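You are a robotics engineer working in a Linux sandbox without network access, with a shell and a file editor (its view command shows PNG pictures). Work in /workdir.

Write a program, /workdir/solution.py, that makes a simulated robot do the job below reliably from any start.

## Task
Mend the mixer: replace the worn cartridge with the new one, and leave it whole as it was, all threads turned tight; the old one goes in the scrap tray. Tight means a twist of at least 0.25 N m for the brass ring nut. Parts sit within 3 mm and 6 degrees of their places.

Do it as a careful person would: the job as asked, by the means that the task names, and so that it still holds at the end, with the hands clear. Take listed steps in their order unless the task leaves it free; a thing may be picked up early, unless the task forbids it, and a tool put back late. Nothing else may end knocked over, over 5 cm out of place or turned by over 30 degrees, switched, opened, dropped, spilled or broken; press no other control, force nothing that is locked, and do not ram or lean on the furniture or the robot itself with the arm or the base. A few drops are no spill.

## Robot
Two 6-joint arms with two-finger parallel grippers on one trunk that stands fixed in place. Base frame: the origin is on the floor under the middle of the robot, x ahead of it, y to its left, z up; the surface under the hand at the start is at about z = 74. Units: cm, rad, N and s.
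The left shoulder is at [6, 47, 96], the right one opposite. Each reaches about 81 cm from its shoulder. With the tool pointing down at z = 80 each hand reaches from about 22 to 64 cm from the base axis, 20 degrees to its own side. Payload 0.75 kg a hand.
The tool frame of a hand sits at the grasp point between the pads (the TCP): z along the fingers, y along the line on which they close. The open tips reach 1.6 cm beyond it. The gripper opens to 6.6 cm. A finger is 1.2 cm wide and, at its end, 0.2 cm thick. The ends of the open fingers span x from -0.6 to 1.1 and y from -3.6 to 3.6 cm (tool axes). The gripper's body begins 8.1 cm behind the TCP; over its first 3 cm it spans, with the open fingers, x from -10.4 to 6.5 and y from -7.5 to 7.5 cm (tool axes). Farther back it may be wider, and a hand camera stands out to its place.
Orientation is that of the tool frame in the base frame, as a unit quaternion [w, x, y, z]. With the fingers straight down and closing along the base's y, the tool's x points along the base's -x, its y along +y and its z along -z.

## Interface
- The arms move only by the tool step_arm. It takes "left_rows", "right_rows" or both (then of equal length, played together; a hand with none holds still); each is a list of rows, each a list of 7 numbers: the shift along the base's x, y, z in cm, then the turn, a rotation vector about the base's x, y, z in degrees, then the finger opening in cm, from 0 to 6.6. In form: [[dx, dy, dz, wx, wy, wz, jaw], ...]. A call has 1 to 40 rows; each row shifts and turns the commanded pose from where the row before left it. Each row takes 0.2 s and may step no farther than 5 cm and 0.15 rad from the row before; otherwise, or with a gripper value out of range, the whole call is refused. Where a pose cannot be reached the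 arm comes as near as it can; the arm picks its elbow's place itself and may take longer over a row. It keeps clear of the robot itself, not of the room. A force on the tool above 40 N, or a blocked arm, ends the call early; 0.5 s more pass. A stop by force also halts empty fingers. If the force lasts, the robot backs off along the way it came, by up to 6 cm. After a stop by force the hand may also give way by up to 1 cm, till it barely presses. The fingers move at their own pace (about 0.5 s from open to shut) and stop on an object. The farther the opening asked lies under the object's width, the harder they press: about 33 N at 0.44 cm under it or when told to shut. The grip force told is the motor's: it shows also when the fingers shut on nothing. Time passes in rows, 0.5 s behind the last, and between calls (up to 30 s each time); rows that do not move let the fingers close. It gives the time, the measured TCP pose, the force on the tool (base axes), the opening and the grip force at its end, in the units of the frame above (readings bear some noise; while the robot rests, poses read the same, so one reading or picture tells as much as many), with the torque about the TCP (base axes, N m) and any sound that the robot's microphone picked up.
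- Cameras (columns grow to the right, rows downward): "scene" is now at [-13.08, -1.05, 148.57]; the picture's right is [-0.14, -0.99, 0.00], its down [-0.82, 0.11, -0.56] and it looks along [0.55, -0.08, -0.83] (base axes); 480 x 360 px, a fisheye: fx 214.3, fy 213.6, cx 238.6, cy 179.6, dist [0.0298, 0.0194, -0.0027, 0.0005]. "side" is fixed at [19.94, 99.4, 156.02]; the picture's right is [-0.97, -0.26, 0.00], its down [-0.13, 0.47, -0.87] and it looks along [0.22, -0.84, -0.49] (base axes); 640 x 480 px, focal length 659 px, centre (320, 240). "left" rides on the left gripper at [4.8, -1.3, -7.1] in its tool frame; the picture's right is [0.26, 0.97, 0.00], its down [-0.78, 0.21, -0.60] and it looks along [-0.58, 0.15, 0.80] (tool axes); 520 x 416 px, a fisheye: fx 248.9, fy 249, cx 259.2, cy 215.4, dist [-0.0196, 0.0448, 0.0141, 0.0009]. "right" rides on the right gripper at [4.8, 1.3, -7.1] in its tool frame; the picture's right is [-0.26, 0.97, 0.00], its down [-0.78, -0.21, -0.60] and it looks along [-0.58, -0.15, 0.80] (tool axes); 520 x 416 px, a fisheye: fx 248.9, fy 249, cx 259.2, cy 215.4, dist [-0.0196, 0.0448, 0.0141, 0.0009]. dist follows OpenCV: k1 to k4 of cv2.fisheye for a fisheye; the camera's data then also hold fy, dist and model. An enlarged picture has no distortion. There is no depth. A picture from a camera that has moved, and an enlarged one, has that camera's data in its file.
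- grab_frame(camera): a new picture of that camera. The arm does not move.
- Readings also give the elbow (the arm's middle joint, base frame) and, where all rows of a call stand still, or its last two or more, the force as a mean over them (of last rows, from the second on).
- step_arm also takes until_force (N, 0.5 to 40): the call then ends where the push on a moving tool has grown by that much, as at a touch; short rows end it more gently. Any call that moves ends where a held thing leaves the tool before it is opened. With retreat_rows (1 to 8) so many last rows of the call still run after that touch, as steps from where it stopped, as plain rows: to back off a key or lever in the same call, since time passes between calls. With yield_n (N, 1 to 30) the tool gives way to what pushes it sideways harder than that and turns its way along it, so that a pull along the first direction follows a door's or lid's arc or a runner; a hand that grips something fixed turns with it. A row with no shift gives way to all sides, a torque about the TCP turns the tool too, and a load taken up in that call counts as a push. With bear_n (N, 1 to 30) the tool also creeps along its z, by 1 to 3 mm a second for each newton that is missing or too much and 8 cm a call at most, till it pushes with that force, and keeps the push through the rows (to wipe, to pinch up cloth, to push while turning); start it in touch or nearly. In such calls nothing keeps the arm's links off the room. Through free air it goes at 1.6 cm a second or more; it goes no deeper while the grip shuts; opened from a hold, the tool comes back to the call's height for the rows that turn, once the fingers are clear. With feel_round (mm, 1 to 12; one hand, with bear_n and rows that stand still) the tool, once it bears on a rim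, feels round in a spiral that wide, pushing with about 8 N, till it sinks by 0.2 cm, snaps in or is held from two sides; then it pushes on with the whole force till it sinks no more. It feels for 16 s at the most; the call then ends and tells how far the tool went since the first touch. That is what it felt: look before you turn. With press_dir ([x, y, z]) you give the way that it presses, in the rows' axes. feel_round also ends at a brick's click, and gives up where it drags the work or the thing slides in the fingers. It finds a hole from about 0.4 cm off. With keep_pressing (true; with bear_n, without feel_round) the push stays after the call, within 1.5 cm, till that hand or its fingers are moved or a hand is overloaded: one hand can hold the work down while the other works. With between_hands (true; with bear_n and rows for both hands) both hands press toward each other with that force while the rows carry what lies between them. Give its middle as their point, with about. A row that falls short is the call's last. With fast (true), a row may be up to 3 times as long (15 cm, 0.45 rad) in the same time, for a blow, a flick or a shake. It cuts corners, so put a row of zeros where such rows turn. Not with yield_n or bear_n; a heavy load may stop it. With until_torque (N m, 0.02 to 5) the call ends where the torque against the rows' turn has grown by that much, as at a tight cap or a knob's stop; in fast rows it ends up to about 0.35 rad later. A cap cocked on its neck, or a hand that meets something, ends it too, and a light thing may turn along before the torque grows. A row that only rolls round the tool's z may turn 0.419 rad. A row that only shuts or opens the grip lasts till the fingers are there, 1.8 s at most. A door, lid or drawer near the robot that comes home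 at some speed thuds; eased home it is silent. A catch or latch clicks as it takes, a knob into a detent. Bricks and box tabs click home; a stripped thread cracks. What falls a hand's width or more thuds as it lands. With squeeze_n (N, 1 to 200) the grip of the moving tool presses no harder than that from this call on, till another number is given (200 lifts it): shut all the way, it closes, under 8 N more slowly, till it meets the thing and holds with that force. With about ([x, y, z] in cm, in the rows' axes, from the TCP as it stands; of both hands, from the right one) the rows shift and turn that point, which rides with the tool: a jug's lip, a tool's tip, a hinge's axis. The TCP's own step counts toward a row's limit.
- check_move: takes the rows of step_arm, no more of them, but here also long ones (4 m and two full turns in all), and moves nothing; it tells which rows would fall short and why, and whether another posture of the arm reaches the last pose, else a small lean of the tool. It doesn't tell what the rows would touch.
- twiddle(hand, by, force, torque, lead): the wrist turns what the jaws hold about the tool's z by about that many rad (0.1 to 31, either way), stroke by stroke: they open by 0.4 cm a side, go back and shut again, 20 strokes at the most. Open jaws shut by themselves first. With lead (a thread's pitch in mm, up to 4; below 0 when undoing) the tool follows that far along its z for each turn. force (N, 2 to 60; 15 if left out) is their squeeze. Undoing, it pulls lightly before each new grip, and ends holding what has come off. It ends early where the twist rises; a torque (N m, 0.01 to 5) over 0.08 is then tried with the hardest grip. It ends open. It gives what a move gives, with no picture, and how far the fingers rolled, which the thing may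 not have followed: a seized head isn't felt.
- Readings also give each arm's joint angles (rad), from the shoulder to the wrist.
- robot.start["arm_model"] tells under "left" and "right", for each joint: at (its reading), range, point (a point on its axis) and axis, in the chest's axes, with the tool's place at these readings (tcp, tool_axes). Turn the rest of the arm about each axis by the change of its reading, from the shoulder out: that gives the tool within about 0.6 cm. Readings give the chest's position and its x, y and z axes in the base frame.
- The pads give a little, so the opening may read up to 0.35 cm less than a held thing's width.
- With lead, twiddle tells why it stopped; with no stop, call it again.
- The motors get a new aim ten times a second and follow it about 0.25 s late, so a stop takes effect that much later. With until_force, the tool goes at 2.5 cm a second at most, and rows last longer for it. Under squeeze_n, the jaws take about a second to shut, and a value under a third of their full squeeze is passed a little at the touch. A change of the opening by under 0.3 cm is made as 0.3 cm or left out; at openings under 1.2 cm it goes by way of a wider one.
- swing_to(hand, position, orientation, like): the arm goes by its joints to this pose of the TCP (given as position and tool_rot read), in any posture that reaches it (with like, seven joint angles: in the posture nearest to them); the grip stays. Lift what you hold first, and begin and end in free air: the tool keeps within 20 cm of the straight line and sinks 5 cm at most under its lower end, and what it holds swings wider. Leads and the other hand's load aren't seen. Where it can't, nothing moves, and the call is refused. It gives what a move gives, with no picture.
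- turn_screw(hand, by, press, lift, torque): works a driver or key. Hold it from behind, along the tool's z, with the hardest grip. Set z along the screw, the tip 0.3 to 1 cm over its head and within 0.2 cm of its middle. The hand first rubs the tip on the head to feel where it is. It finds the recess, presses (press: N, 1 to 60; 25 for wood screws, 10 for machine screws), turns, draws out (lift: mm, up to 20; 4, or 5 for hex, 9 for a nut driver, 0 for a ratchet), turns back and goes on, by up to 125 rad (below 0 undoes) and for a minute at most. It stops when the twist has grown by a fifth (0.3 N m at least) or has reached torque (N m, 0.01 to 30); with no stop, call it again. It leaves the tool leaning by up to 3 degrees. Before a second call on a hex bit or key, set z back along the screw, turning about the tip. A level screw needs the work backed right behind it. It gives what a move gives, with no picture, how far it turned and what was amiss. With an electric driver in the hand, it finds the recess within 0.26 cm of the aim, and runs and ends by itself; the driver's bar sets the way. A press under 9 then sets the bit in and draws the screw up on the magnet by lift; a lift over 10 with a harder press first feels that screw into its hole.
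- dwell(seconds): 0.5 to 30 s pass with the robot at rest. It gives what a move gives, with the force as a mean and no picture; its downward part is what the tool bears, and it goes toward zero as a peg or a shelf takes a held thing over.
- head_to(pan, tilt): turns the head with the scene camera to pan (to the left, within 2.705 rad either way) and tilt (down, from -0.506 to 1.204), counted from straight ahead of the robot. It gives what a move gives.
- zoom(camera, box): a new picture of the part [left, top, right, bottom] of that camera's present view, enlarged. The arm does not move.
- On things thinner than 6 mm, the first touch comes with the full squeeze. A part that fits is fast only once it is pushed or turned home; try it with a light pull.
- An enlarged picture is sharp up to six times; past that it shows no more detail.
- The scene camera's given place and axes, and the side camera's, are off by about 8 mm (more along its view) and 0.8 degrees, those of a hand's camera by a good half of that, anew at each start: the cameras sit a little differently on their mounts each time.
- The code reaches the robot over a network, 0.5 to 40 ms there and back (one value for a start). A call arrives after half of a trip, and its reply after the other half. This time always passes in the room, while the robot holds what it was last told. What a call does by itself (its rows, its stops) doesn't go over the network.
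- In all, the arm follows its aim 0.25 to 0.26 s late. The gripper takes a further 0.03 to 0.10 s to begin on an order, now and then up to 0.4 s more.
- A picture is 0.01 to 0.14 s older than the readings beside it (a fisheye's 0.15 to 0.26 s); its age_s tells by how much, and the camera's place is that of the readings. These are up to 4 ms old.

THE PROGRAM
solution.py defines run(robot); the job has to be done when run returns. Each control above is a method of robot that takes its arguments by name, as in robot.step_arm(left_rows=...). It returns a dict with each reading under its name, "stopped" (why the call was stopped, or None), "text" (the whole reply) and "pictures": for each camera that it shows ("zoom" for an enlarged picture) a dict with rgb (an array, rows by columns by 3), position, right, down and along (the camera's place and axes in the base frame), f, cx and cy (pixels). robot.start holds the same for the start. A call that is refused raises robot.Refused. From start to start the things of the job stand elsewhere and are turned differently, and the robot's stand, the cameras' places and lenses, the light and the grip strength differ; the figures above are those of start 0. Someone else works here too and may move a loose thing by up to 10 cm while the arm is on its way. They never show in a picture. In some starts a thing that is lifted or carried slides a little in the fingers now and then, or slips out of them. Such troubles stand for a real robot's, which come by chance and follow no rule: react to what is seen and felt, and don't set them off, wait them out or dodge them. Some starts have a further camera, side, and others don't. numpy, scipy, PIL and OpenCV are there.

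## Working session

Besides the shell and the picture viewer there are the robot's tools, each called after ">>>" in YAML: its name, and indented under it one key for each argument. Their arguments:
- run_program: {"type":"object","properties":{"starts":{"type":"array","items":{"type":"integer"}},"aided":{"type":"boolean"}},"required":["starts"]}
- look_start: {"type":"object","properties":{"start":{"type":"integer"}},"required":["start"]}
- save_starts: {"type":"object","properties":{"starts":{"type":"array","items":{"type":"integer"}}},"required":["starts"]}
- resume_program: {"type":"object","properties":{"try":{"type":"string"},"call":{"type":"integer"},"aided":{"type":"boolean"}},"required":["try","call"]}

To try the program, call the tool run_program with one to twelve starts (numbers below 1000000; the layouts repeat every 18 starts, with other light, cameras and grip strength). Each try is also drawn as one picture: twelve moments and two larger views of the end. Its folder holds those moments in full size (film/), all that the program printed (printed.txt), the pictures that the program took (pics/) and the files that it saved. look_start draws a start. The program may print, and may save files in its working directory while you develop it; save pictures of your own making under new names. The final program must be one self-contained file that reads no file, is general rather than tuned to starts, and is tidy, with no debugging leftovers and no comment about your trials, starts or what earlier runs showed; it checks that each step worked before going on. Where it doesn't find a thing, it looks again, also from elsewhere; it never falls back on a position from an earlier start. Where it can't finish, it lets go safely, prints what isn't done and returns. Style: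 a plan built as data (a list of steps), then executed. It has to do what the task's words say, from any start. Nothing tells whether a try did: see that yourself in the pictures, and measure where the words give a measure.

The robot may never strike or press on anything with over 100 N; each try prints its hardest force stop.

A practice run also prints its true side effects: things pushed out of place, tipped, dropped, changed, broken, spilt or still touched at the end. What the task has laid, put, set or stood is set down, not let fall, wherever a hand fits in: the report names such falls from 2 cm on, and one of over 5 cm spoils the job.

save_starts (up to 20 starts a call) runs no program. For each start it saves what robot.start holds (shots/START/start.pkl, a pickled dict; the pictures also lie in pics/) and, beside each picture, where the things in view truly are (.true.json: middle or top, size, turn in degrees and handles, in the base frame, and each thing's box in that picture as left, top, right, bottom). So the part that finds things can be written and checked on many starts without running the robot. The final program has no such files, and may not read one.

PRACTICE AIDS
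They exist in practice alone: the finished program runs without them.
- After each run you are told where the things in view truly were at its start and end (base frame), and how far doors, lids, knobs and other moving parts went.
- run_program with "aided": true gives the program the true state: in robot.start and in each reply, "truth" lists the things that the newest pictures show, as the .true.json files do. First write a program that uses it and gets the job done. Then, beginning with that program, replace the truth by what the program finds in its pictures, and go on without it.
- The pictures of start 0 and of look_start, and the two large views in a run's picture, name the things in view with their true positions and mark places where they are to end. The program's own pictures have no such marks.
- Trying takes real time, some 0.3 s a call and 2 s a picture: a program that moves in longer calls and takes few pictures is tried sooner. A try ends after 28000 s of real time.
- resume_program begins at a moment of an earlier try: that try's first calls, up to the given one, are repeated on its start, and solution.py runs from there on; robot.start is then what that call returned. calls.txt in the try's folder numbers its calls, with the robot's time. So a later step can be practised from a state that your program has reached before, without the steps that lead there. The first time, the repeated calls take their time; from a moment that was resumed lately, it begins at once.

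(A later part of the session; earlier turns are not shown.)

```bash
cd /workdir && cat src/a_math.py src/b_vision.py
```

```text
from dataclasses import dataclass

import cv2
import numpy as np
from scipy.spatial.transform import Rotation

inv, norm = np.linalg.inv, np.linalg.norm
UP = np.array([0.0, 0.0, 1.0])
RNG = np.random.default_rng(0)


class Trouble(Exception):
    """A step did not work."""


# ---------------------------------------------------------------- geometry

def unit(v):
    return v / (norm(v, axis=-1, keepdims=True) + 1e-12)


def frame(rot=np.eye(3), at=(0, 0, 0)):
    pose = np.eye(4)
    pose[:3, :3], pose[:3, 3] = rot, at
    return pose


def turn(vector):
    return Rotation.from_rotvec(vector).as_matrix()


def turn_of(rot):
    return Rotation.from_matrix(rot).as_rotvec()


def twist(step):
    return frame(turn(step[3:]), step[:3])


def untwist(pose):
    return np.r_[pose[:3, 3], turn_of(pose[:3, :3])]


def shift(x=0.0, y=0.0, z=0.0):
    return frame(at=(x, y, z))


def spin(degrees):
    return frame(turn(UP * np.radians(degrees)))


def apply(pose, points):
    return np.asarray(points, float) @ pose[:3, :3].T + pose[:3, 3]


def adjoint(pose):
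    rot, both = pose[:3, :3], np.zeros((6, 6))
    both[:3, :3] = both[3:, 3:] = rot
    both[:3, 3:] = np.cross(pose[:3, 3], rot.T).T
    return both


def spread(cm, degrees):
    """Covariance of a pose from its deviations along and about three axes."""
    return np.diag(np.r_[np.ones(3) * cm, np.radians(np.ones(3) * degrees)] ** 2)


def carry(cov, pose):
    return adjoint(pose) @ cov @ adjoint(pose).T


def squared_up(axes):
    u, _, v = np.linalg.svd(np.array(axes, float).T)
    return u @ v


def heading(pose):
    return np.degrees(np.arctan2(pose[1, 0], pose[0, 0]))


def lean(pose):
    return np.degrees(np.arccos(np.clip(pose[2, 2], -1, 1)))


def wrap(degrees, period=360):
    return (degrees + period / 2) % period - period / 2


def upright(at, yaw=0.0):
    return shift(*at) @ spin(yaw)


DOWN = frame(np.diag([-1.0, 1.0, -1.0]))     # the tool pointing down, its camera looking along x


# ---------------------------------------------------------------- pictures

class View:
    """A picture with its lens; points are in the camera's own axes."""

    def __init__(self, picture):
        self.rgb = picture["rgb"]
        self.size = np.array(self.rgb.shape[1::-1])
        self.focal = np.array([picture["f"], picture.get("fy", picture["f"])], float)
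        self.centre = np.array([picture["cx"], picture["cy"]]) - 0.5
        self.dist = picture["dist"] if picture.get("model") == "fisheye" else None
        self.told = frame(squared_up([picture[k] for k in ("right", "down", "along")]), picture["position"])
        self.pose = self.told
        self.log = cv2.GaussianBlur(np.log(self.rgb.astype(np.float32) + 25), (0, 0), 0.6)
        self.hidden = np.zeros(self.rgb.shape[:2], bool)
        if self.dist is not None:
            black = cv2.erode((self.rgb.max(2) < 8).astype(np.uint8), np.ones((5, 5)))
            rows, cols = np.indices(black.shape)
            black[np.hypot(cols - self.centre[0], rows - self.centre[1]) < 0.45 * self.size[0]] = 0
            self.hidden = cv2.dilate(black, np.ones((15, 15))) > 0

    def bend(self, angle):
        return angle * np.polyval(np.r_[self.dist[::-1], 1], angle * angle)

    def pixels(self, points):
        if self.dist is None:
            return self.centre + self.focal * points[..., :2] / np.maximum(points[..., 2:], 1e-2)
        off = norm(points[..., :2], axis=-1, keepdims=True) + 1e-9
        angle = np.minimum(np.arctan2(off, points[..., 2:]), 1.6)
        return self.centre + self.focal * points[..., :2] / off * self.bend(angle)

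    def rays(self, pixels):
        flat = (np.asarray(pixels, float) - self.centre) / self.focal
        if self.dist is None:
            return unit(np.concatenate([flat, np.ones_like(flat[..., :1])], -1))
        off, angles = norm(flat, axis=-1, keepdims=True) + 1e-9, np.linspace(0, 1.6, 800)
        angle = np.interp(off, np.maximum.accumulate(self.bend(angles)), angles)
        return np.concatenate([flat / off * np.sin(angle), np.cos(angle)], -1)

    def project(self, points):
        return self.pixels(apply(inv(self.pose), points))

    def on_plane(self, pixels, z):
        rays, eye = self.rays(pixels) @ self.pose[:3, :3].T, self.pose[:3, 3]
        return eye + rays * (z - eye[2]) / np.minimum(rays[..., 2:], -1e-3)

    def shows(self, pixels):
        inside = ((pixels > 2) & (pixels < self.size - 3)).all(-1)
        at = np.clip(np.round(pixels), 0, self.size - 1).astype(int)
        return inside & ~self.hidden[at[..., 1], at[..., 0]]

    def sample(self, image, pixels):
        pixels = pixels.astype(np.float32)
        return cv2.remap(image, pixels[..., 0], pixels[..., 1], cv2.INTER_LINEAR, borderMode=cv2.BORDER_REPLICATE)

    def hide(self, points, margin):
        """Leave out the convex outline of these points (camera's axes) from now on."""
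        hull = cv2.convexHull(np.clip(self.pixels(points), -3000, 3000).round().astype(np.int32))
        mask = cv2.fillConvexPoly(np.zeros(self.hidden.shape, np.uint8), hull, 1)
        self.hidden = self.hidden | (cv2.polylines(mask, [hull], True, 1, 2 * margin) > 0)


# ---------------------------------------------------------------- fitting outlines
# A shape is a function of the eye's place. It gives its visible edges as (points, directions, kind).
# Each edge runs counter-clockwise round its inside as the eye sees it; kind tells what the inside is.

def line(a, b, count):
    a, b = np.array(a, float), np.array(b, float)
    return a + (b - a) * (np.arange(count)[:, None] + 0.5) / count, np.tile(unit(b - a), (count, 1))


def arc(radius, z, middle, half, count):
    angle = middle + half * (2 * (np.arange(count) + 0.5) / count - 1)
    cos, sin = np.cos(angle), np.sin(angle)
    return np.c_[radius * cos, radius * sin, np.full(count, z)], np.c_[-sin, cos, 0 * cos]


def flanks(a, b, radius, eye, count):
    """The two outlines of a round bar from a to b."""
    a, b = np.array(a, float), np.array(b, float)
    along = unit(b - a)
    toward = eye - a - along * ((eye - a) @ along)
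    cos = min(radius / norm(toward), 1.0)
    mid, side = radius * cos * unit(toward), radius * np.sqrt(1 - cos ** 2) * np.cross(along, unit(toward))
    return [line(a + mid + side, b + mid + side, count), line(b + mid - side, a + mid - side, count)]


def behind_bar(points, eye, a, b, radius):
    a, b = np.array(a, float), np.array(b, float)
    along, start, way = unit(b - a), points - a, eye - points
    z, dz = start @ along, way @ along + 1e-9
    start, way = start - np.outer(z, along), way - np.outer(dz, along)
    aa, bb = (way * way).sum(1) + 1e-12, (start * way).sum(1)
    disc = bb * bb - aa * ((start * start).sum(1) - radius ** 2)
    root, ends = np.sqrt(np.maximum(disc, 0)), np.sort([-z / dz, (norm(b - a) - z) / dz], axis=0)
    first = np.maximum(np.maximum((-bb - root) / aa, ends[0]), 0)
    return (disc > 0) & (np.minimum(np.minimum((root - bb) / aa, ends[1]), 1) > first)


def unhidden(edges, eye, bars):
    left = []
    for points, directions, kind in edges:
        free = np.ones(len(points), bool)
        for bar in bars:
            free &= ~behind_bar(points, eye, *bar)
        left.append((points[free], directions[free], kind))
    return left


KINDS = {"dark": (0.33, 0.33, 0.33), "light": (-0.33, -0.33, -0.33), "blue": (0.6, 0.0, -0.6),
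         "red": (-0.8, 0.8, 0.0), "brass": (-0.4, -0.5, 0.9), "grey": (0.9, 0.0, -0.9)}


def edge_strength(slopes, kind):
    if kind == "any":
        return norm(slopes, axis=-1) / 1.73
    return np.maximum(slopes @ np.array(KINDS[kind], np.float32), 0)


def pixel_rates(view, pose, points):
    """Pixels of points, and how they move with a twist of the pose."""
    pixels, rates = view.pixels(apply(pose, points)), np.empty((len(points), 2, 6))
    for k, axis in enumerate(np.eye(3) * 1e-4):
        rates[:, :, k] = view.pixels(apply(pose, points + axis)) - pixels
        rates[:, :, k + 3] = view.pixels(apply(pose, points + np.cross(axis, points))) - pixels
    return pixels, rates * 1e4


class Probe:
    """The edge strengths across a shape's outline, up to some pixels to each side."""

    def __init__(self, view, pose, shape, reach):
        edges = [edge for edge in shape(inv(pose)[:3, 3]) if len(edge[0])]
        points, directions = (np.vstack([edge[k] for edge in edges] + [np.zeros((1, 3))]) for k in (0, 1))
        kinds = np.array([kind for some, _, kind in edges for _ in some] + [""])
        pixels, rates = pixel_rates(view, pose, points)
        along = unit(np.einsum("nij,nj->ni", rates[:, :, :3], directions))
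        across = np.c_[-along[:, 1], along[:, 0]]
        steps = np.arange(-reach - 1, reach + 1.01, 0.5)
        spots = pixels[:, None] + steps[:, None] * across[:, None]
        colours = sum(view.sample(view.log, spots + k * along[:, None]) for k in range(-2, 3)) / 5
        slopes = colours[:, 2:] - colours[:, :-2]
        strength = np.zeros(slopes.shape[:2])
        for kind in set(kinds) - {""}:
            strength[kinds == kind] = edge_strength(slopes[kinds == kind], kind)
        strength *= view.shows(spots[:, 1:-1])
        seen = view.shows(pixels) & (kinds != "")
        self.pixels, self.across, self.steps = pixels[seen], across[seen], steps[1:-1]
        self.rates, self.strength = np.einsum("ni,nik->nk", across, rates)[seen], strength[seen]
        self.peaks, mid = np.zeros_like(self.strength), self.strength[:, 1:-1]
        self.peaks[:, 1:-1] = mid * (mid >= self.strength[:, :-2]) * (mid > self.strength[:, 2:])
        self.count = int(seen.sum())


def clearness(strength, level=0.04):
    return strength ** 2 / (strength ** 2 + level ** 2)


def likely_poses(view, guess, cov, shape):
    """A few poses near the guess at which many edges of the picture lie on the outline."""
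    probe = Probe(view, guess, shape, 1)
    if probe.count < 8:
        return [guess]
    play = np.sqrt(np.einsum("ni,ij,nj->n", probe.rates, cov, probe.rates))
    probe = Probe(view, guess, shape, np.clip(np.ceil(3 * np.percentile(play, 90)), 4, 70))
    values, vectors = np.linalg.eigh(cov)
    scale = vectors * np.sqrt(np.maximum(values, 0))
    rates, clear, rows = probe.rates @ scale, clearness(probe.peaks), np.arange(probe.count)
    metric = rates.T @ rates / probe.count + 1e-9 * np.eye(6)
    trials, width = np.vstack([np.zeros(6), 1.2 * RNG.normal(size=(2500, 6))]), max(0.3 * np.median(play), 1.0)
    while True:
        half = int(6 * width)
        padded, merit = np.pad(clear, ((0, 0), (half, half))), np.zeros_like(clear)
        for k in range(2 * half + 1):
            merit = np.maximum(merit, padded[:, k:k + clear.shape[1]] * np.exp(-(k - half) ** 2 / (8 * width ** 2)))
        merit[:, [0, -1]] = 0
        stride = 1.5 * np.linalg.cholesky(inv(6 * metric / width ** 2 + 4 * np.eye(6)))
        for _ in range(4):
            at = np.clip(np.round((trials @ rates.T - probe.steps[0]) * 2).astype(int), 0, clear.shape[1] - 1)
            ranked = trials[np.argsort(0.5 * (trials ** 2).sum(1) - merit[rows, at].sum(1))[:400]]
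            apart, free, best = ranked @ np.linalg.cholesky(metric), np.ones(len(ranked), bool), []
            while free.any() and len(best) < 20:
                best.append(np.argmax(free))
                free &= norm(apart - apart[best[-1]], axis=1) > width
            best = ranked[best]
            trials = np.vstack([best, np.repeat(best, 40, 0) + RNG.normal(size=(40 * len(best), 6)) @ stride.T])
        if width <= 1.0:
            return [guess @ twist(scale @ trial) for trial in best[:4]]
        width = max(width / 2, 1.0)


class Fit:
    """A shape's pose in the camera's axes, drawn to the nearest edges of the picture."""

    def __init__(self, view, pose, guess, cov, shape):
        self.pose, self.info, self.score, self.share, self.count = pose, np.zeros((6, 6)), 0.0, 0.0, 0
        prior = inv(cov)
        for reach in (3, 2, 2, 1.5):
            probe = Probe(view, self.pose, shape, 3)
            if probe.count < 6:
                return
            merit = clearness(probe.peaks, 0.06) * np.exp(-(probe.steps / reach) ** 2)
            rows, at = np.arange(probe.count), np.clip(merit.argmax(1), 1, len(probe.steps) - 2)
            a, b, c = (probe.strength[rows, at + k] for k in (-1, 0, 1))
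            offsets = probe.steps[at] + np.clip(0.25 * (a - c) / np.minimum(a - 2 * b + c, -1e-9), -0.3, 0.3)
            clear = (merit.max(1) > 0.02) * clearness(b)
            strayed, step = untwist(inv(guess) @ self.pose), np.zeros(6)
            for _ in range(5):
                misses = offsets - probe.rates @ step
                weighted = probe.rates.T * clear / (1 + (misses / (0.3 * reach)) ** 2) ** 2 / 0.8 ** 2
                step = np.linalg.solve(weighted @ probe.rates + prior, weighted @ offsets - prior @ strayed)
            self.pose = self.pose @ twist(step)
        self.info, self.count = weighted @ probe.rates, probe.count
        self.pixels, self.matches = probe.pixels, clear * np.exp(-0.5 * (misses / 0.6) ** 2)
        strayed = untwist(inv(guess) @ self.pose)
        self.score, self.share = self.matches.sum() - 0.5 * strayed @ prior @ strayed, self.matches.mean()


def fit(view, guess, cov, shape):
    fits = [Fit(view, pose, guess, cov, shape) for pose in likely_poses(view, guess, cov, shape)]
    return max(fits, key=lambda one: one.score)


def pinned(view, guess, cov, points, pixels, slack):
    """The guess and its covariance, given that these points show at these pixels."""
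    pose = guess
    for _ in range(5):
        seen, rates = pixel_rates(view, pose, points)
        rates = rates.reshape(-1, 6) / slack
        narrowed = inv(inv(cov) + rates.T @ rates)
        pull = rates.T @ (pixels - seen).ravel() / slack - inv(cov) @ untwist(inv(guess) @ pose)
        pose = pose @ twist(narrowed @ pull)
    return pose, narrowed
```

```bash
cd /workdir && cat src/c_shapes.py src/cc_find.py
```

```text
# ---------------------------------------------------------------- the things (cm)
# The mixer's axes stand on the table under its body, x along the spout. A part's axes stand at its foot.

TABLE = 74.0
BLOCK = (4.99, 7.495, 4.43)
SPOUT = ((0, 0, 6.373), (18.5, 0, 13.094))
LEVER_ARM = ((2.3, 0, 1.8), (8.6, 0, 3.2))
DOTS = np.array([[0, -0.7, 2.53], [0, 0.7, 2.53]])


def ring(radius, z, count, kind="any"):
    return *arc(radius, z, 0, np.pi, count), kind


def near_rim(radius, z, eye, count, kind="any"):
    return *arc(radius, z, np.arctan2(eye[1], eye[0]), 1.4, count), kind


def walls(radius, low, high, eye, count):
    return [(*flank, "any") for flank in flanks((0, 0, low), (0, 0, high), radius, eye, count)]


def oblong(x, y, z, counts):
    corners = [(x, -y, z), (x, y, z), (-x, y, z), (-x, -y, z)]
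    return [(*line(corners[k], corners[(k + 1) % 4], counts[k % 2]), "any") for k in range(4)]


def post(radius, low, high):
    return (0, 0, low), (0, 0, high), radius


def mixer_edges(eye):
    a, b = np.array(SPOUT)
    return [*oblong(*BLOCK, (26, 18)), near_rim(2.911, 4.96, eye, 24, "light"), *walls(2.6, 5.5, 11, eye, 10),
            *[(*flank, "any") for flank in flanks(a + 0.19 * (b - a), a + 0.84 * (b - a), 1.091, eye, 24)],
            ring(2.6, 11.2, 48), near_rim(1.845, 11.2, eye, 16), *walls(1.845, 11.4, 13, eye, 4),
            ring(1.845, 13.2, 36), ring(1.639, 13.2, 36)]


def cartridge_edges(eye):
    edges = [near_rim(1.5, 0.1, eye, 20), *walls(1.5, 0.2, 3.3, eye, 12), ring(1.5, 3.43, 32), ring(1.418, 3.595, 32),
             near_rim(1.05, 3.595, eye, 12), *walls(1.05, 3.9, 4.8, eye, 4), ring(1.05, 4.883, 28), ring(0.95, 5.0, 28),
             *oblong(0.441, 0.441, 6.745, (7, 7))]
    edges += [edge for edge in oblong(0.46, 0.46, 5.03, (7, 7)) if (eye - edge[0][0]) @ np.cross(edge[1][0], UP) > 0]
    for x in (1, -1):
        edges.append((*line((1.81 * x, -0.16, 3.27), (1.81 * x, 0.16, 3.27), 3), "any"))
        for y in (1, -1):
            edges += [(*line(a, b, count), "any") for a, b, count in (
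                ((0.436 * x, 0.436 * y, 5.1), (0.436 * x, 0.436 * y, 6.6), 6),
                ((1.53 * x, 0.205 * y, 3.27), (1.78 * x, 0.205 * y, 3.27), 2),
                ((1.81 * x, 0.205 * y, 3.22), (1.81 * x, 0.205 * y, 2.44), 3))]
    return edges


def nut_edges(eye):
    return [ring(2.155, 1.99, 48), ring(2.215, 1.92, 48), ring(1.107, 1.99, 40), near_rim(2.19, 0, eye, 20)]


def dome_edges(eye):
    return [ring(1.132, 4.0, 50), near_rim(2.604, 3.134, eye, 30), near_rim(2.6, 0.05, eye, 20),
            *walls(2.6, 0.2, 3.0, eye, 6)]


def lever_edges(eye):
    edges = [ring(2.096, 2.3, 48), ring(1.9, 2.505, 40), near_rim(2.096, 0, eye, 20), *walls(2.096, 0.2, 2.1, eye, 5)]
    for dot, kind in zip(DOTS, ("red", "blue")):
        points, directions, _ = ring(0.297, 0, 14)
        edges.append((points + dot, directions, kind))
    return edges


@dataclass(eq=False)
class Part:
    name: str
    edges: object           # its outline, as a function of the eye's place
    bars: list              # round bars that fill it
    home: float = 0.0       # height of its foot in the whole mixer
    grip: float = 0.0       # height above the foot at which the hand takes it
    width: float = 0.0      # its width there
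    meets: float = 0.0      # height above home at which it first meets the mixer
    period: int = 0         # degrees after which it is the same again; 0 if it is round

    def shape(self, eye):
        return unhidden(self.edges(eye), eye, self.bars)

    def skin(self, wider=0.0):
        """Points on the surface of each of its bars."""
        for a, b, radius in self.bars:
            a, b = np.array(a, float), np.array(b, float)
            side = unit(np.cross(b - a, [0.1, 1, 0]))
            rim = (radius + wider) * ring(1, 0, 16)[0][:, :2] @ [side, np.cross(unit(b - a), side)]
            yield (np.linspace(a, b, int(norm(b - a) / 1.5) + 2)[:, None] + rim).reshape(-1, 3)


CARTRIDGE_BARS = [post(1.47, 0, 3.4), post(1.0, 3.4, 4.85), post(0.5, 4.85, 6.7)]
MIXER = Part("mixer", mixer_edges, [post(2.55, 4.5, 11.15), post(1.8, 11.15, 13.1), (*SPOUT, 1.05)], period=360)
WORN = Part("worn cartridge", cartridge_edges, CARTRIDGE_BARS, 10.2, 5.5, 2.1, 3.0, 180)
NEW = Part("new cartridge", cartridge_edges, CARTRIDGE_BARS, 10.2, 5.5, 2.1, 3.0, 180)
NUT = Part("ring nut", nut_edges, [post(2.13, 0, 1.88)], 12.2, 2.0, 4.45, 1.4)
DOME = Part("dome cover", dome_edges, [post(2.55, -0.05, 3.0), post(1.9, 3.0, 3.6)], 11.2, 2.5, 5.2, 3.0)
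LEVER = Part("lever", lever_edges, [post(2.04, 0, 2.25), (*LEVER_ARM, 0.9)], 15.57, 1.9, 4.2, 1.4, 360)


def mixer_shape(parts):
    """The mixer with these parts at home. A cartridge has play in it, so its own edges are left out."""
    bars = MIXER.bars + [(a + UP * part.home, b + UP * part.home, r) for part in parts for a, b, r in part.bars]

    def shape(eye):
        edges = mixer_edges(eye)
        for part in parts:
            if part not in (WORN, NEW):
                edges += [(points + UP * part.home, *rest) for points, *rest in part.edges(eye - UP * part.home)]
        return unhidden(edges, eye, bars)
    return shape


def finger_shape(gap):
    edges = []
    for side in (1, -1):
        near, far = np.array([0.861, side * gap / 2, 1.6]), np.array([-0.101, side * gap / 2, 1.6])
        outer = near + [0, side * 0.234, 0]
        out, back = np.array([0.208, side * 0.413, -1]), np.array([-0.356, side * 0.098, -1])
        for points, directions in (line(outer + 0.15 * out, outer + 2.2 * out, 14),
                                   line(far + 5 * back, far + 0.2 * back, 20),
                                   line(0.85 * far + 0.15 * near, 0.15 * far + 0.85 * near, 6)):
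            edges.append((points, -side * directions, "dark"))
    return lambda eye: edges


def finger_hulls(gap):
    wedge = np.array([[0.86, 0, 1.6], [-0.1, 0, 1.6], [0.86, 0.24, 1.6], [-0.1, 0.24, 1.6], [-3.2, 0.85, -7],
                      [1.9, 0.5, -3.4], [1.9, 2.3, -3.4], [1.9, 2.4, -7]])
    knuckle = np.array([[x, y, z] for x, z in ((1.6, -2.5), (2.6, -3.2), (3.1, -4.3), (2.8, -6.3), (0, -6.3))
                        for y in (0.5, 2.5)])
    for side in (1, -1):
        for part in (wedge, knuckle):
            part = (part + [0, gap / 2, 0]) * [1, side, 1]
            yield np.vstack([part * k + part[:, None] * (1 - k) for k in (0, 0.25, 0.5)]).reshape(-1, 3)


# ---------------------------------------------------------------- finding things by their colour

BLUE, RED, YELLOW, LIGHT = np.array([[-1, 0, 1], [1, -1, 0], [-0.3, 1.3, -1], [0.33, 0.33, 0.33]], np.float32)


class Chart:
    """A picture laid flat on a level plane, as a square of cells."""

    def __init__(self, view, middle, half, cell):
        steps, self.cell = np.arange(-half, half + cell / 2, cell), cell
        self.points = np.stack(np.meshgrid(steps, steps, [0.0], indexing="ij"), -1)[:, :, 0] + middle
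        pixels = view.project(self.points)
        self.seen, self.log = view.shows(pixels), view.sample(view.log, pixels)

    def disc(self, outer, inner=-1.0):
        steps = np.arange(-int(outer / self.cell), int(outer / self.cell) + 1) * self.cell
        off = np.hypot(*np.meshgrid(steps, steps))
        return ((off <= outer) & (off >= inner)).astype(np.uint8)

    def mean(self, tint, outer, inner=-1.0):
        """A tint's mean over a disc or ring round each cell; not a number where little of that is seen."""
        kernel, seen = self.disc(outer, inner).astype(np.float32), self.seen.astype(np.float32)
        total, share = (cv2.filter2D(a, -1, kernel / kernel.sum()) for a in (self.log @ tint * seen, seen))
        return np.where(share > 0.45, total / np.maximum(share, 0.45), np.nan)

    def peaks(self, merit, least, apart, count):
        merit, found = np.nan_to_num(merit, nan=-9), []
        while len(found) < count and merit.max() > least:
            at = np.unravel_index(merit.argmax(), merit.shape)
            found.append((merit[at], self.points[at]))
            merit[norm(self.points - self.points[at], axis=-1) < apart] = -9
        return found

    def patches(self, mask, thinnest):
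        """The joined areas of a mask, without what is thinner than so many cm; the largest first."""
        mask = cv2.morphologyEx((mask & self.seen).astype(np.uint8), cv2.MORPH_OPEN, self.disc(thinnest / 2))
        count, labels = cv2.connectedComponents(mask)
        return sorted((labels == k for k in range(1, count)), key=lambda patch: -patch.sum())


def lever_guesses(view, middle, half):
    """Poses of a lever standing at the height of middle, by its red and its blue dot."""
    chart = Chart(view, middle + UP * DOTS[0, 2], half, 0.1)
    dull = np.nanpercentile(chart.mean(LIGHT, 1.0), 70) - chart.mean(LIGHT, 0.9, 0.45)
    red, blue = (chart.peaks(np.minimum(chart.mean(tint, 0.25) - chart.mean(tint, 0.9, 0.45), dull + 0.1), 0.12, 0.7, 25)
                 for tint in (RED, BLUE))
    pairs = sorted(((one * other, a, b) for one, a in red for other, b in blue if 1.1 < norm(a - b) < 1.75),
                   key=lambda pair: -pair[0])
    return [upright((a + b) / 2 - UP * DOTS[0, 2], np.degrees(np.arctan2(*(b - a)[1::-1])) - 90) for _, a, b in pairs[:3]]


def nearest_border(view, start, way, swing, stretch, tint):
    """The nearest long straight edge on the table at which a tint jumps, going from a point roughly a given way.

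    It is looked for within stretch to the sides. The result stands on it, with x pointing on.
    """
    out, found = np.arange(5, 46, 0.3), []
    grid = np.stack(np.meshgrid(out, np.arange(*stretch), [0.0], indexing="ij"), -1)[:, :, 0]
    for angle in way + np.arange(-swing, swing + 0.1, 1.0):
        pixels = view.project(apply(upright(start, angle), grid))
        values = view.sample(view.log, pixels) @ tint
        jump = (values[4:] - values[:-4]) * view.shows(pixels[2:-2])
        level = np.percentile(np.lib.stride_tricks.sliding_window_view(jump, 26, axis=1), 25, axis=-1).max(1)
        found += [(out[k + 2], np.clip(jump[k], 0, 2).mean(), angle) for k in np.flatnonzero(level > 1)]
    if not found:
        return None
    off, _, angle = max((one for one in found if one[0] < min(found)[0] + 2), key=lambda one: one[1])
    return upright(start, angle) @ shift(off)
```

```bash
cd /workdir && cat src/d_arm.py dev/aid.py
```

```text
# ---------------------------------------------------------------- the arms

JOINTS = [0, 1, 3, 4, 5, 6]
PLAY = np.radians([0.4, 1.9, 0.6, 0.4, 0.6, 0.4])      # each joint's dead band from friction
OPEN = 6.6


class Arm:
    """One arm, moved by the true pose of its tool.

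    The joints' zero errors, the base's error and the camera's seat are learnt from pictures (a Kalman filter).
    """

    def __init__(self, robot, name):
        start, self.robot, self.name = robot.start, robot, name
        model, chest = start["arm_model"][name], np.array(start["chest position"])
        chest = frame(squared_up(start["chest axes"]), chest)
        self.zero, self.limits = np.array(model["at"])[JOINTS], np.array(model["range"])[JOINTS]
        self.points = apply(chest, np.array(model["point"])[JOINTS])
        self.axes = unit(np.array(model["axis"])[JOINTS]) @ chest[:3, :3].T
        self.tool = chest @ frame(squared_up(model["tool_axes"]), model["tcp"])
        self.note(start)
        self.seat = inv(self.read) @ View(start["pictures"][name]).told
        self.aim, self.slack, self.jaw, self.stirred = self.read, PLAY / 2, OPEN, False
        self.anchor, self.errors, self.learnt_at = np.eye(4), np.zeros(18), self.joints
        self.cov = np.diag(np.r_[np.radians([2.5, 2, 2.5, 5, 3.5, 4]) ** 2,
                                 np.diag(spread((1.2, 1.2, 0.5), (0.2, 0.2, 2.0))), np.diag(spread(0.55, 0.35))])

    # -- kinematics

    def forward(self, joints):
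        pose, points, axes = np.eye(4), [], []
        for angle, point, axis in zip(joints - self.zero, self.points, self.axes):
            points.append(apply(pose, point))
            axes.append(pose[:3, :3] @ axis)
            rot = turn(axis * angle)
            pose = pose @ frame(rot, point - rot @ point)
        pose, axes = pose @ self.tool, np.array(axes)
        return pose, np.r_[np.cross(axes, pose[:3, 3] - np.array(points)).T, axes.T]

    def inverse(self, goal, joints):
        """Joint angles for a pose, near the given ones; None if there are none."""
        for _ in range(60):
            pose, rates = self.forward(joints)
            miss = np.r_[goal[:3, 3] - pose[:3, 3], turn_of(goal[:3, :3] @ pose[:3, :3].T)]
            if abs(miss).max() < 1e-5:
                return joints
            step = np.linalg.lstsq(rates, miss, rcond=1e-7)[0]
            joints = joints + step * min(1.0, 0.35 / abs(step).max())
            joints[2] = max(joints[2], 0.05)
        return None

    def base(self, errors):
        return self.anchor @ twist(errors[6:12]) @ inv(self.anchor)

    def true_pose(self, joints, errors=None):
        errors = self.errors if errors is None else errors
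        return self.base(errors) @ self.forward(joints + errors[:6])[0]

    def joints_for(self, pose, near=None):
        joints = self.inverse(inv(self.base(self.errors)) @ pose, (self.joints if near is None else near) + self.errors[:6])
        return None if joints is None else joints - self.errors[:6]

    def eye(self, errors=None):
        """The camera's pose in the tool's axes."""
        return self.seat @ twist((self.errors if errors is None else errors)[12:])

    @property
    def pose(self):
        return self.true_pose(self.joints)

    def note(self, reply):
        self.reply = reply
        w, x, y, z = reply[self.name + "_tool_rot"]
        self.read = frame(Rotation.from_quat([x, y, z, w]).as_matrix(), reply[self.name + "_position"])
        self.joints = self.joints_at(self.read, np.array(reply[self.name + "_joint angles"])[JOINTS])
        self.gap, self.grip_force = reply[self.name + "_finger_gap"], reply[self.name + "_gripper_force"]
        self.force = np.array(reply[self.name + "_ft_force"])
        self.torque = np.array(reply[self.name + "_wrist_torque"])

    def joints_at(self, read, rough):
        joints = self.inverse(read, rough)
        return rough if joints is None or abs(joints - rough).max() > 0.03 else joints

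    # -- learning from pictures

    def rates(self, pose_of):
        """How a pose that depends on the errors moves with them, as a twist in its own axes."""
        back = inv(pose_of(self.errors))
        return np.array([untwist(back @ pose_of(self.errors + step)) for step in 1e-5 * np.eye(18)]).T * 1e5

    def learn(self, pose_of, found):
        """Take in a fit of something whose pose in the camera's axes is pose_of(errors)."""
        noise = inv(found.info + inv(spread(30.0, 200.0))) + spread(0.015, 0.06)
        before = self.errors
        for _ in range(3):
            rates = self.rates(pose_of)
            gain = self.cov @ rates.T @ inv(rates @ self.cov @ rates.T + noise)
            miss = untwist(inv(pose_of(self.errors)) @ found.pose) + rates @ (self.errors - before)
            self.errors = before + gain @ miss
        kept = np.eye(18) - gain @ rates
        self.cov = kept @ self.cov @ kept.T + gain @ noise @ gain.T

    def rest(self):
        for _ in range(4):
            before = self.read
            self.note(self.robot.dwell(seconds=0.6))
            if norm((self.read - before)[:3, 3]) < 0.035:
                break
        self.stirred = False

    def look(self, box=None):
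        """A picture from the hand, once that is at rest, with the fingers left out."""
        if self.stirred:
            self.rest()
        if box is None:
            view = View(self.robot.grab_frame(camera=self.name)["pictures"][self.name])
        else:
            view = View(self.robot.zoom(camera=self.name, box=box)["pictures"]["zoom"])
        view.joints, view.gap = self.joints_at(view.told @ inv(self.seat), self.joints), self.gap
        moved = abs(view.joints - self.learnt_at)[:5].sum()
        self.cov[:6, :6] += np.diag(np.radians([0.1, 0.2, 0.25, 0.3, 0.3, 0.3]) ** 2) * (0.03 + min(moved, 1.0))
        self.learnt_at = view.joints
        view.bare = view.hidden
        self.place(view)
        return view

    def place(self, view):
        view.pose, view.hidden = self.true_pose(view.joints) @ self.eye(), view.bare
        for hull in finger_hulls(view.gap):
            view.hide(apply(inv(self.eye()), hull), 3)

    def learn_seat(self, view):
        def pose_of(errors):
            return inv(self.eye(errors))
        rates, view.hidden = self.rates(pose_of), view.bare
        found = fit(view, pose_of(self.errors), rates @ self.cov @ rates.T + spread(0.02, 0.05), finger_shape(view.gap))
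        if found.share > 0.55:
            self.learn(pose_of, found)
        self.place(view)
        return found.share > 0.55

    def learn_place(self, view, mixer, shape, dots=None):
        def pose_of(errors):
            return inv(self.true_pose(view.joints, errors) @ self.eye(errors)) @ mixer
        rates = self.rates(pose_of)
        guess, cov = pose_of(self.errors), 2 * rates @ self.cov @ rates.T + spread(0.04, 0.15)
        if dots is not None:
            guess, cov = pinned(view, guess, cov, DOTS, dots, 1.0)
        found = fit(view, guess, cov, shape)
        good = found.score > 25 and found.share > 0.35
        if good:
            self.learn(pose_of, found)
            view.pose = self.true_pose(view.joints) @ self.eye()
        return good

    # -- moving

    def play(self, rows, **options):
        """One step_arm call; the aim and the slack in the joints are kept track of."""
        before, aim = self.joints, self.aim
        rows = [[float(v) for v in row] for row in rows]
        reply = self.robot.step_arm(**{self.name + "_rows": rows}, **options)
        self.note(reply)
        self.jaw, self.stirred = rows[-1][6], True
        if reply["stopped"] or "out of reach" in reply["text"]:
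            self.aim, self.slack = self.read, PLAY / 2
            return reply
        for row in rows:
            self.aim = frame(turn(np.radians(row[3:6])) @ self.aim[:3, :3], self.aim[:3, 3] + row[:3])
        old, new = self.inverse(aim, before), self.inverse(self.aim, self.joints)
        if old is not None and new is not None:
            self.slack = np.clip(self.slack + new - old - (self.joints - before), 0, PLAY)
        return reply

    def rows_to(self, aims, pace, jaw=None, last=None):
        rows, last = [], self.aim if last is None else last
        for aim in aims:
            step, swing = aim[:3, 3] - last[:3, 3], np.degrees(turn_of(aim[:3, :3] @ last[:3, :3].T))
            count = int(max(norm(step) / pace, norm(swing) / 8.4)) + 1
            rows += [[*step / count, *swing / count, self.jaw if jaw is None else jaw]] * count
            last = aim
        return rows

    def aim_for(self, joints, way):
        """The aim that brings the joints to these angles, coming the given way."""
        lag = self.inverse(self.aim, self.joints)
        lag = np.zeros(6) if lag is None else lag - self.joints
        wanted = np.where(way > 0, PLAY, 0)
        return self.forward(joints + lag + (wanted - self.slack) * np.clip(abs(way) / 0.0015 - 0.4, 0, 0.9))[0]

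    def go(self, *poses, pace=2.5, jaw=None, **options):
        """Move through true poses, along straight lines."""
        joints, last, path = self.joints, self.pose, [self.joints]
        for pose in poses:
            step, swing = pose[:3, 3] - last[:3, 3], turn_of(pose[:3, :3] @ last[:3, :3].T)
            count = int(max(norm(step) / (0.9 * max(pace, 2.5)), norm(swing) / 0.13)) + 1
            for part in np.arange(1, count + 1) / count:
                joints = self.joints_for(frame(turn(swing * part) @ last[:3, :3], last[:3, 3] + step * part), joints)
                if joints is None:
                    raise Trouble("a pose is out of the %s arm's reach" % self.name)
                path.append(joints)
            last = pose
        rows = self.rows_to([self.aim_for(b, b - a) for a, b in zip(path, path[1:])], pace, jaw)
        for first in range(0, len(rows), 40):
            reply = self.play(rows[first:first + 40], **options)
            if reply["stopped"]:
                break
        return reply

    def settle(self, pose, tip=0.0, within=0.04, tries=7):
        """Bring the tool finely down to a true pose; tip is how far along the tool the point lies that counts.

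        The joints stick and slip at a crawl, so the same brisk way down is repeated with a better aim.
        """
        goal = self.joints_for(pose)
        way = goal - self.joints_for(pose @ shift(z=-2.6))
        way = np.copysign(np.maximum(abs(way), 1.6 * PLAY), way)
        self.go(self.true_pose(goal - way))
        aim = self.inverse(self.aim_for(goal, way), goal)
        for done in range(tries):
            run_up = way + np.copysign(PLAY, way)
            top, end = self.forward(aim - run_up)[0], self.forward(aim)[0]
            self.play(self.rows_to([top], 1.5) + [[0] * 6 + [self.jaw]] + self.rows_to([end], 0.9, last=top))
            miss = inv(pose @ shift(z=tip)) @ self.pose @ shift(z=tip)
            if norm(miss[:2, 3]) < within and abs(miss[2, 3]) < 0.25 and np.degrees(norm(untwist(miss)[3:])) < 0.7:
                return
            aim = aim + (goal - self.joints) * (0.9 if done < 2 else 0.6)

    def grip(self, jaw, **options):
        return self.play([[0] * 6 + [jaw]] * 2, **options)


import pickle, sys
from PIL import Image
np.set_printoptions(precision=2, suppress=True, linewidth=200)
LOG = open('log.txt', 'w')
def log(*a): print(*a, file=LOG, flush=True)
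class Spy:
    def __init__(s, robot):
        s.r = robot; s.start = robot.start; s.Refused = robot.Refused; s.truth = {}; s.n = 0; s.take(robot.start); s.last = robot.start; s.sidepic = robot.start.get('pictures', {}).get('side')
    def take(s, r):
        for t in r.get('truth') or []:
            if 'centre' in t: s.truth[t['name']] = t
    def __getattr__(s, name):
        f = getattr(s.r, name)
        def call(**kw):
            r = f(**kw); s.n += 1; s.take(r)
            if 'clock' in r and name != 'head_to':
                s.last = r
                h = kw.get('hand') or ('left' if 'left_rows' in kw else 'right')
                std = ('clock', 'left_', 'right_', 'chest', 'head pan', 'left joints', 'right joints')
                ex = ' | '.join(l for l in r['text'].split('\n') if not l.startswith(std))
                o = {k: v for k, v in kw.items() if not k.endswith('rows') and k != 'hand'}
                rows = np.array(kw.get(h + '_rows', [[0] * 7]))
                log(f"  #{s.n} {name[:4]} {h[0]} n{len(rows)} d{rows[:,:3].sum(0)} w{rows[:,3:6].sum(0).round(1)} {o or ''} t={r['clock']} p={r[h+'_position']} F={r[h+'_ft_force']} Tz={r[h+'_wrist_torque'][2]} gap={r[h+'_finger_gap']} gf={r[h+'_gripper_force']} {ex[:300]}")
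            return r
        return call
    def tr(s, *names):
        for n, t in s.truth.items():
            if any(a in n for a in names): log('      TRUE', n, t['centre'], t['size'], 'yaw', t['yaw'], 'tilt', t['tilt'], t['foot_top_z'])
def draw(view, *fits, scale=1):
    im = view.rgb.copy(); im[view.hidden] = im[view.hidden] * 0.8 + np.array([0, 0, 40])
    im = cv2.resize(im, None, fx=scale, fy=scale, interpolation=cv2.INTER_CUBIC)
    for f in fits:
        if f.count:
            for u, g in zip(f.pixels, f.matches): cv2.circle(im, tuple(int(a) for a in np.round(((u + .5) * scale - .5) * 16)), 14, (int(255 * (1 - g)), int(255 * g), 0), -1, cv2.LINE_AA, 4)
    return im
_fit = fit
FITS = []
def fit(view, guess, cov, shape):
    f = _fit(view, guess, cov, shape); FITS.append(f); view.fits = getattr(view, 'fits', []) + [f]; return f
def keep(view, name, **extra):
    Image.fromarray(draw(view, *getattr(view, 'fits', []))).save(name + '.png')
    d = {k: v for k, v in view.__dict__.items() if k not in ('log', 'fits')}; d.update(extra)
    pickle.dump(d, open(name + '.pkl', 'wb'))
def pstr(T):
    return f"{T[:3,3]} z{np.degrees(T[:2,2]).round(1)} yaw {heading(T):.1f}"
def side(robot, name, pt, half):
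    p = robot.sidepic
    v = View(p); u = v.project(np.array(pt, float)); k = half * p['f'] / norm(np.array(pt) - p['position'])
    v = View(robot.zoom(camera='side', box=[int(u[0] - k * 4 / 3), int(u[1] - k), int(u[0] + k * 4 / 3), int(u[1] + k)])['pictures']['zoom']); keep(v, name)
def checkpoint(robot, **things):
    out = {}
    for k, v in things.items():
        out[k] = ('ARM', {a: b for a, b in v.__dict__.items() if a not in ('robot', 'reply')}) if isinstance(v, Arm) else v
    out['_truth'] = robot.truth; out['_n'] = robot.n; out['_side'] = robot.sidepic
    pickle.dump(out, open(f'ck{robot.n}.pkl', 'wb')); log('CHECKPOINT', robot.n)
def restore(robot, path):
    d = pickle.load(open(path, 'rb')); robot.truth = d.pop('_truth'); robot.n = d.pop('_n'); robot.sidepic = d.pop('_side')
    for k, v in d.items():
        if isinstance(v, tuple) and v[0] == 'ARM':
            a = Arm.__new__(Arm); a.__dict__.update(v[1]); a.robot = robot; a.stirred = True; d[k] = a
    return d
```

```bash
cd /workdir && cat dev/x0.py dev/off.py dev/lg.py dev/lt.sh mont.py
```

```text
class X:
    def __init__(s, robot, path=None):
        s.robot = robot = Spy(robot); s.k = 0
        if path: d = restore(robot, path); s.A, s.M = d['A'], d['M']
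        else:
            m = robot.truth['dome cover']['centre']; s.M = upright((m[0], m[1], 74), -35); s.A = Arm(robot, 'right'); s.A.anchor = s.M
    def ck(s): checkpoint(s.robot, A=s.A, M=s.M)
    def see(s, stage=None, dots=False, box=None, seat=False):
        A, M = s.A, s.M; v = A.look(box)
        if dots or seat: A.learn_seat(v)
        p0 = A.pose
        ok = A.learn_place(v, M, mixer_shape(stage), dot_pairs(v)[0] if dots else None) if stage else None
        log('SEE', s.robot.n, stage, ok, f'{FITS[-1].score:.0f} {FITS[-1].share:.2f}' if stage else '', 'tool', pstr(inv(M) @ A.pose @ DOWN), 'corr', (A.pose - p0)[:3, 3], np.degrees(turn_of(A.pose[:3, :3] @ p0[:3, :3].T)))
        keep(v, f'v{s.robot.n:03d}', M=M, stage=stage, eye=A.eye(), tool=A.pose, truth=dict(s.robot.truth)); return v
    def zoom(s, pt, half=3.2):
        A = s.A; v = A.look(); u = v.project(np.array(pt, float)); k = max(half * 249 / norm(v.pose[:3, 3] - pt), 36)
        return s.see(box=[int(u[0] - k), int(u[1] - k), int(u[0] + k), int(u[1] + k)])
    def at(s, z, yaw=0, back=0): return s.M @ spin(yaw) @ shift(-back, 0, z) @ DOWN
    def side(s, pt, half): side(s.robot, f's{s.robot.n + 1:03d}', pt, half)
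    def sm(s, z, half=5): s.side(apply(s.M, (0, 0, z)), half)
    def tr(s, *n): s.robot.grab_frame(camera='side'); s.robot.tr(*n)
    def where(s): log('   AT', pstr(inv(s.M) @ s.A.pose @ DOWN))
    def tw(s, **kw):
        A = s.A; r = s.robot.twiddle(hand='right', **kw); A.note(r); A.aim, A.slack, A.jaw = A.read, PLAY / 2, min(A.gap, 6.6) if A.grip_force < 3 else 0; s.where(); return r
    def roll(s, deg, step=20, dz=0, jaw=None, **o):
        A = s.A; n = int(np.ceil(abs(deg) / step)); ax = -A.aim[:3, 2]
        r = A.play([[*(ax * dz / n), *(ax * deg / n), A.jaw if jaw is None else jaw]] * n, **o); s.where(); return r
    def down(s, d, pace=.6, **o):
        n = int(np.ceil(abs(d) / pace)); ax = s.A.read[:3, :3] @ s.A.pose[:3, :3].T @ -UP
        q = s.A.joints; a = s.A.inverse(s.A.aim, q); dq = s.A.joints_for(shift(z=-d) @ s.A.pose) - q
        r = s.A.play(s.A.rows_to([s.A.forward(a + dq * (i + 1) / n)[0] for i in range(n)], 5), **o); s.where(); return r
import sys,pickle,glob,json,time
for f in sorted(glob.glob('/workdir/src/*.py')): exec(compile(open(f).read(),f,'exec'))
from PIL import Image
np.set_printoptions(precision=2,suppress=True,linewidth=200)
def load(p):
    d=pickle.load(open(p,'rb')); v=View.__new__(View); v.__dict__.update(d); v.name=p
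    v.log=cv2.GaussianBlur(np.log(v.rgb.astype(np.float32)+25),(0,0),0.6); return v
SC=[f'/workdir/runs/033_start{k}' for k in range(12)]+[f'/workdir/runs/034_start{k}' for k in range(30,36)]
def sheet(ims,cols,out='/tmp/m.png'):
    h=max(i.shape[0] for i in ims); w=max(i.shape[1] for i in ims); ims=[np.pad(i,((0,h-i.shape[0]),(0,w-i.shape[1]),(0,0))) for i in ims]
    while len(ims)%cols: ims.append(0*ims[0])
    Image.fromarray(np.vstack([np.hstack(ims[i:i+cols]) for i in range(0,len(ims),cols)]).astype(np.uint8)).save(out)
def drawfit(v,f,size=400,pad=15):
    p=f.pixels; c=(p.min(0)+p.max(0))/2; h=(p.max(0)-p.min(0)).max()+2*pad; x0,y0=c-h/2; k=size/h
    im=cv2.warpAffine(v.rgb,np.array([[k,0,-x0*k],[0,k,-y0*k]]),(size,size),flags=cv2.INTER_CUBIC)
    for u,g in zip(p,f.matches): cv2.circle(im,tuple(int(a) for a in np.round((u-[x0,y0])*k*16)),14,(int(255*(1-g)),int(255*g),0),-1,cv2.LINE_AA,4)
    return im
import sys,re
out=[]
for l in open(sys.argv[1]):
    l=l.rstrip()
    l=re.sub(r' t=[\d.]+ p=\[[^\]]*\]','',l); l=re.sub(r'\s+',' ',l).replace('[ ','[').replace(' ]',']').replace(', ',' ')
    l=l.replace('d[0. 0. 0.] w[0. 0. 0.] ','').replace(' step r','').replace('stopped in row','STOP').replace('(right hand): ','')
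    if l.startswith(' AT'): out[-1]+=l
    elif l.startswith(' TRUE'): out[-1]+=' <'+re.sub(r' \[[^\]]*\] yaw',' yaw',l[6:]).replace('brass ring ','').replace(' cover','').replace(' cartridge','').replace('mixer ','')+'>'
    else: out.append(l)
print('\n'.join(o[:int(sys.argv[2]) if len(sys.argv)>2 else 400] for o in out))
python3 /workdir/dev/lg.py $1 600 | grep -E 'TEST|AT|TRUE|heard' | sed -E "s/ d\[.*\] F=/ F=/; s/\{[^}]*\}//; s/the force on.*along as//; s/ Tz=.*gf=[0-9.]*//"
import sys
from PIL import Image, ImageDraw
def mont(files, out, cols=3, size=None, labels=True):
    ims=[Image.open(f).convert('RGB') for f in files]
    if size: ims=[im.resize((size,int(im.height*size/im.width)),Image.LANCZOS) for im in ims]
    w=max(i.width for i in ims); h=max(i.height for i in ims)
    rows=(len(ims)+cols-1)//cols
    M=Image.new('RGB',(w*cols,h*rows))
    for k,im in enumerate(ims):
        if labels: ImageDraw.Draw(im).text((3,3),'/'.join(files[k].split('/')[-3:])[-45:],fill=(255,255,0))
        M.paste(im,((k%cols)*w,(k//cols)*h))
    M.save(out)
if __name__=='__main__':
    mont(sys.argv[4:],sys.argv[1],int(sys.argv[2]),int(sys.argv[3]) or None)
```

```bash
cd /workdir && ls runs | tail -30 && ls runs/033_start0 runs/027_start4 runs/031_start4 runs/032_start4 && cat solution.py | tail -60 && python3 mont.py /tmp/m.png 2 640 start0/pics/000_scene.png start0/pics/000_side.png start0/pics/000_right.png start0/pics/000_left.png; nproc
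```

```text
021_start4
022_start4
023_start4
024_start4
025_start4
026_start4
027_start4
028_start4
029_start4
030_start4
031_start4
032_start4
033_start0
033_start1
033_start10
033_start11
033_start2
033_start3
033_start4
033_start5
033_start6
033_start7
033_start8
033_start9
034_start30
034_start31
034_start32
034_start33
034_start34
034_start35
runs/027_start4:
calls.txt
ck386.pkl
film
film.png
log.txt
pics
printed.txt
solution.py
v208.pkl
v208.png
v209.pkl
v209.png
v210.pkl
v210.png
v214.pkl
v214.png
v215.pkl
v215.png
v216.pkl
v216.png
v219.pkl
v219.png
v220.pkl
v220.png
v221.pkl
v221.png
v225.pkl
v225.png
v226.pkl
v226.png
v227.pkl
v227.png
v230.pkl
v230.png
v231.pkl
v231.png
v232.pkl
v232.png
v236.pkl
v236.png
v237.pkl
v237.png
v238.pkl
v238.png
v241.pkl
v241.png
v242.pkl
v242.png
v243.pkl
v243.png
v247.pkl
v247.png
v248.pkl
v248.png
v249.pkl
v249.png
v252.pkl
v252.png
v260.pkl
v260.png
v261.pkl
v261.png
v267.pkl
v267.png
v268.pkl
v268.png
v273.pkl
v273.png
v274.pkl
v274.png
v285.pkl
v285.png
v286.pkl
v286.png
v287.pkl
v287.png
v291.pkl
v291.png
v292.pkl
v292.png
v293.pkl
v293.png
v297.pkl
v297.png
v298.pkl
v298.png
v299.pkl
v299.png
v304.pkl
v304.png
v305.pkl
v305.png
v306.pkl
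v306.png
v310.pkl
v310.png
v311.pkl
v311.png
v312.pkl
v312.png
v316.pkl
v316.png
v317.pkl
v317.png
v318.pkl
v318.png
v321.pkl
v321.png
v322.pkl
v322.png
v323.pkl
v323.png
v326.pkl
v326.png
v327.pkl
v327.png
v328.pkl
v328.png
v335.pkl
v335.png
v336.pkl
v336.png
v342.pkl
v342.png
v343.pkl
v343.png
v346.pkl
v346.png
v347.pkl
v347.png
v352.pkl
v352.png
v353.pkl
v353.png
v357.pkl
v357.png
v358.pkl
v358.png
v363.pkl
v363.png
v364.pkl
v364.png
v370.pkl
v370.png
v371.pkl
v371.png
v377.pkl
v377.png
v378.pkl
v378.png
v384.pkl
v384.png
v385.pkl
v385.png

runs/031_start4:
calls.txt
ck427.pkl
film
film.png
log.txt
pics
printed.txt
s431.pkl
s431.png
s435.pkl
s435.png
s439.pkl
s439.png
solution.py
v390.pkl
v390.png
v391.pkl
v391.png
v403.pkl
v403.png
v404.pkl
v404.png
v407.pkl
v407.png
v408.pkl
v408.png
v414.pkl
v414.png
v415.pkl
v415.png
v420.pkl
v420.png
v421.pkl
v421.png
v425.pkl
v425.png
v426.pkl
v426.png

runs/032_start4:
calls.txt
film
film.png
log.txt
pics
printed.txt
solution.py
v0.pkl
v0.png
v1.pkl
v1.png
v2.pkl
v2.png

runs/033_start0:
L.pkl
L.png
M.pkl
M.png
R.pkl
R.png
all.pkl
all.png
calls.txt
film
film.png
log.txt
pics
printed.txt
scene.pkl
scene.png
solution.py
    def __getattr__(s, name):
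        f = getattr(s.r, name)
        def call(**kw):
            r = f(**kw); s.n += 1; s.take(r)
            if 'clock' in r and name != 'head_to':
                s.last = r
                h = kw.get('hand') or ('left' if 'left_rows' in kw else 'right')
                std = ('clock', 'left_', 'right_', 'chest', 'head pan', 'left joints', 'right joints')
                ex = ' | '.join(l for l in r['text'].split('\n') if not l.startswith(std))
                o = {k: v for k, v in kw.items() if not k.endswith('rows') and k != 'hand'}
                rows = np.array(kw.get(h + '_rows', [[0] * 7]))
                log(f"  #{s.n} {name[:4]} {h[0]} n{len(rows)} d{rows[:,:3].sum(0)} w{rows[:,3:6].sum(0).round(1)} {o or ''} t={r['clock']} p={r[h+'_position']} F={r[h+'_ft_force']} Tz={r[h+'_wrist_torque'][2]} gap={r[h+'_finger_gap']} gf={r[h+'_gripper_force']} {ex[:300]}")
            return r
        return call
    def tr(s, *names):
        for n, t in s.truth.items():
            if any(a in n for a in names): log('      TRUE', n, t['centre'], t['size'], 'yaw', t['yaw'], 'tilt', t['tilt'], t['foot_top_z'])
def draw(view, *fits, scale=1):
    im = view.rgb.copy(); im[view.hidden] = im[view.hidden] * 0.8 + np.array([0, 0, 40])
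    im = cv2.resize(im, None, fx=scale, fy=scale, interpolation=cv2.INTER_CUBIC)
    for f in fits:
        if f.count:
            for u, g in zip(f.pixels, f.matches): cv2.circle(im, tuple(int(a) for a in np.round(((u + .5) * scale - .5) * 16)), 14, (int(255 * (1 - g)), int(255 * g), 0), -1, cv2.LINE_AA, 4)
    return im
_fit = fit
FITS = []
def fit(view, guess, cov, shape):
    f = _fit(view, guess, cov, shape); FITS.append(f); view.fits = getattr(view, 'fits', []) + [f]; return f
def keep(view, name, **extra):
    Image.fromarray(draw(view, *getattr(view, 'fits', []))).save(name + '.png')
    d = {k: v for k, v in view.__dict__.items() if k not in ('log', 'fits')}; d.update(extra)
    pickle.dump(d, open(name + '.pkl', 'wb'))
def pstr(T):
    return f"{T[:3,3]} z{np.degrees(T[:2,2]).round(1)} yaw {heading(T):.1f}"
def side(robot, name, pt, half):
    p = robot.sidepic
    v = View(p); u = v.project(np.array(pt, float)); k = half * p['f'] / norm(np.array(pt) - p['position'])
    v = View(robot.zoom(camera='side', box=[int(u[0] - k * 4 / 3), int(u[1] - k), int(u[0] + k * 4 / 3), int(u[1] + k)])['pictures']['zoom']); keep(v, name)
def checkpoint(robot, **things):
    out = {}
    for k, v in things.items():
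        out[k] = ('ARM', {a: b for a, b in v.__dict__.items() if a not in ('robot', 'reply')}) if isinstance(v, Arm) else v
    out['_truth'] = robot.truth; out['_n'] = robot.n; out['_side'] = robot.sidepic
    pickle.dump(out, open(f'ck{robot.n}.pkl', 'wb')); log('CHECKPOINT', robot.n)
def restore(robot, path):
    d = pickle.load(open(path, 'rb')); robot.truth = d.pop('_truth'); robot.n = d.pop('_n'); robot.sidepic = d.pop('_side')
    for k, v in d.items():
        if isinstance(v, tuple) and v[0] == 'ARM':
            a = Arm.__new__(Arm); a.__dict__.update(v[1]); a.robot = robot; a.stirred = True; d[k] = a
    return d
def run(robot):
    robot = Spy(robot); arms = [Arm(robot, n) for n in ('left', 'right')]
    for A, y in zip(arms, (44, -44)):
        log(A.name, A.pose[:3, 3]); A.go(upright((27, y, 106)) @ DOWN, pace=4); log(A.pose[:3, 3])
    r = robot.head_to(pan=0, tilt=.95); log(r['text'][-300:], list(r['pictures']) if 'pictures' in r else None); robot.dwell(seconds=.6)
    v = View(robot.grab_frame(camera='scene')['pictures']['scene']); keep(v, 'scene', truth=dict(robot.truth))
    def z(name, x0, x1, y0, y1):
        u = v.project(np.array([[x, y, 74] for x in (x0, x1) for y in (y0, (y0 + y1) / 2, y1)])); box = [*np.floor(u.min(0)), *np.ceil(u.max(0))]
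        w = View(robot.zoom(camera='scene', box=[int(b) for b in box])['pictures']['zoom']); keep(w, name, truth=dict(robot.truth)); log(box, w.size, w.focal)
    z('all', 12, 80, -48, 48); z('R', 15, 80, -45, 3); z('L', 15, 80, -3, 45); z('M', 35, 85, -35, 0)
2
```

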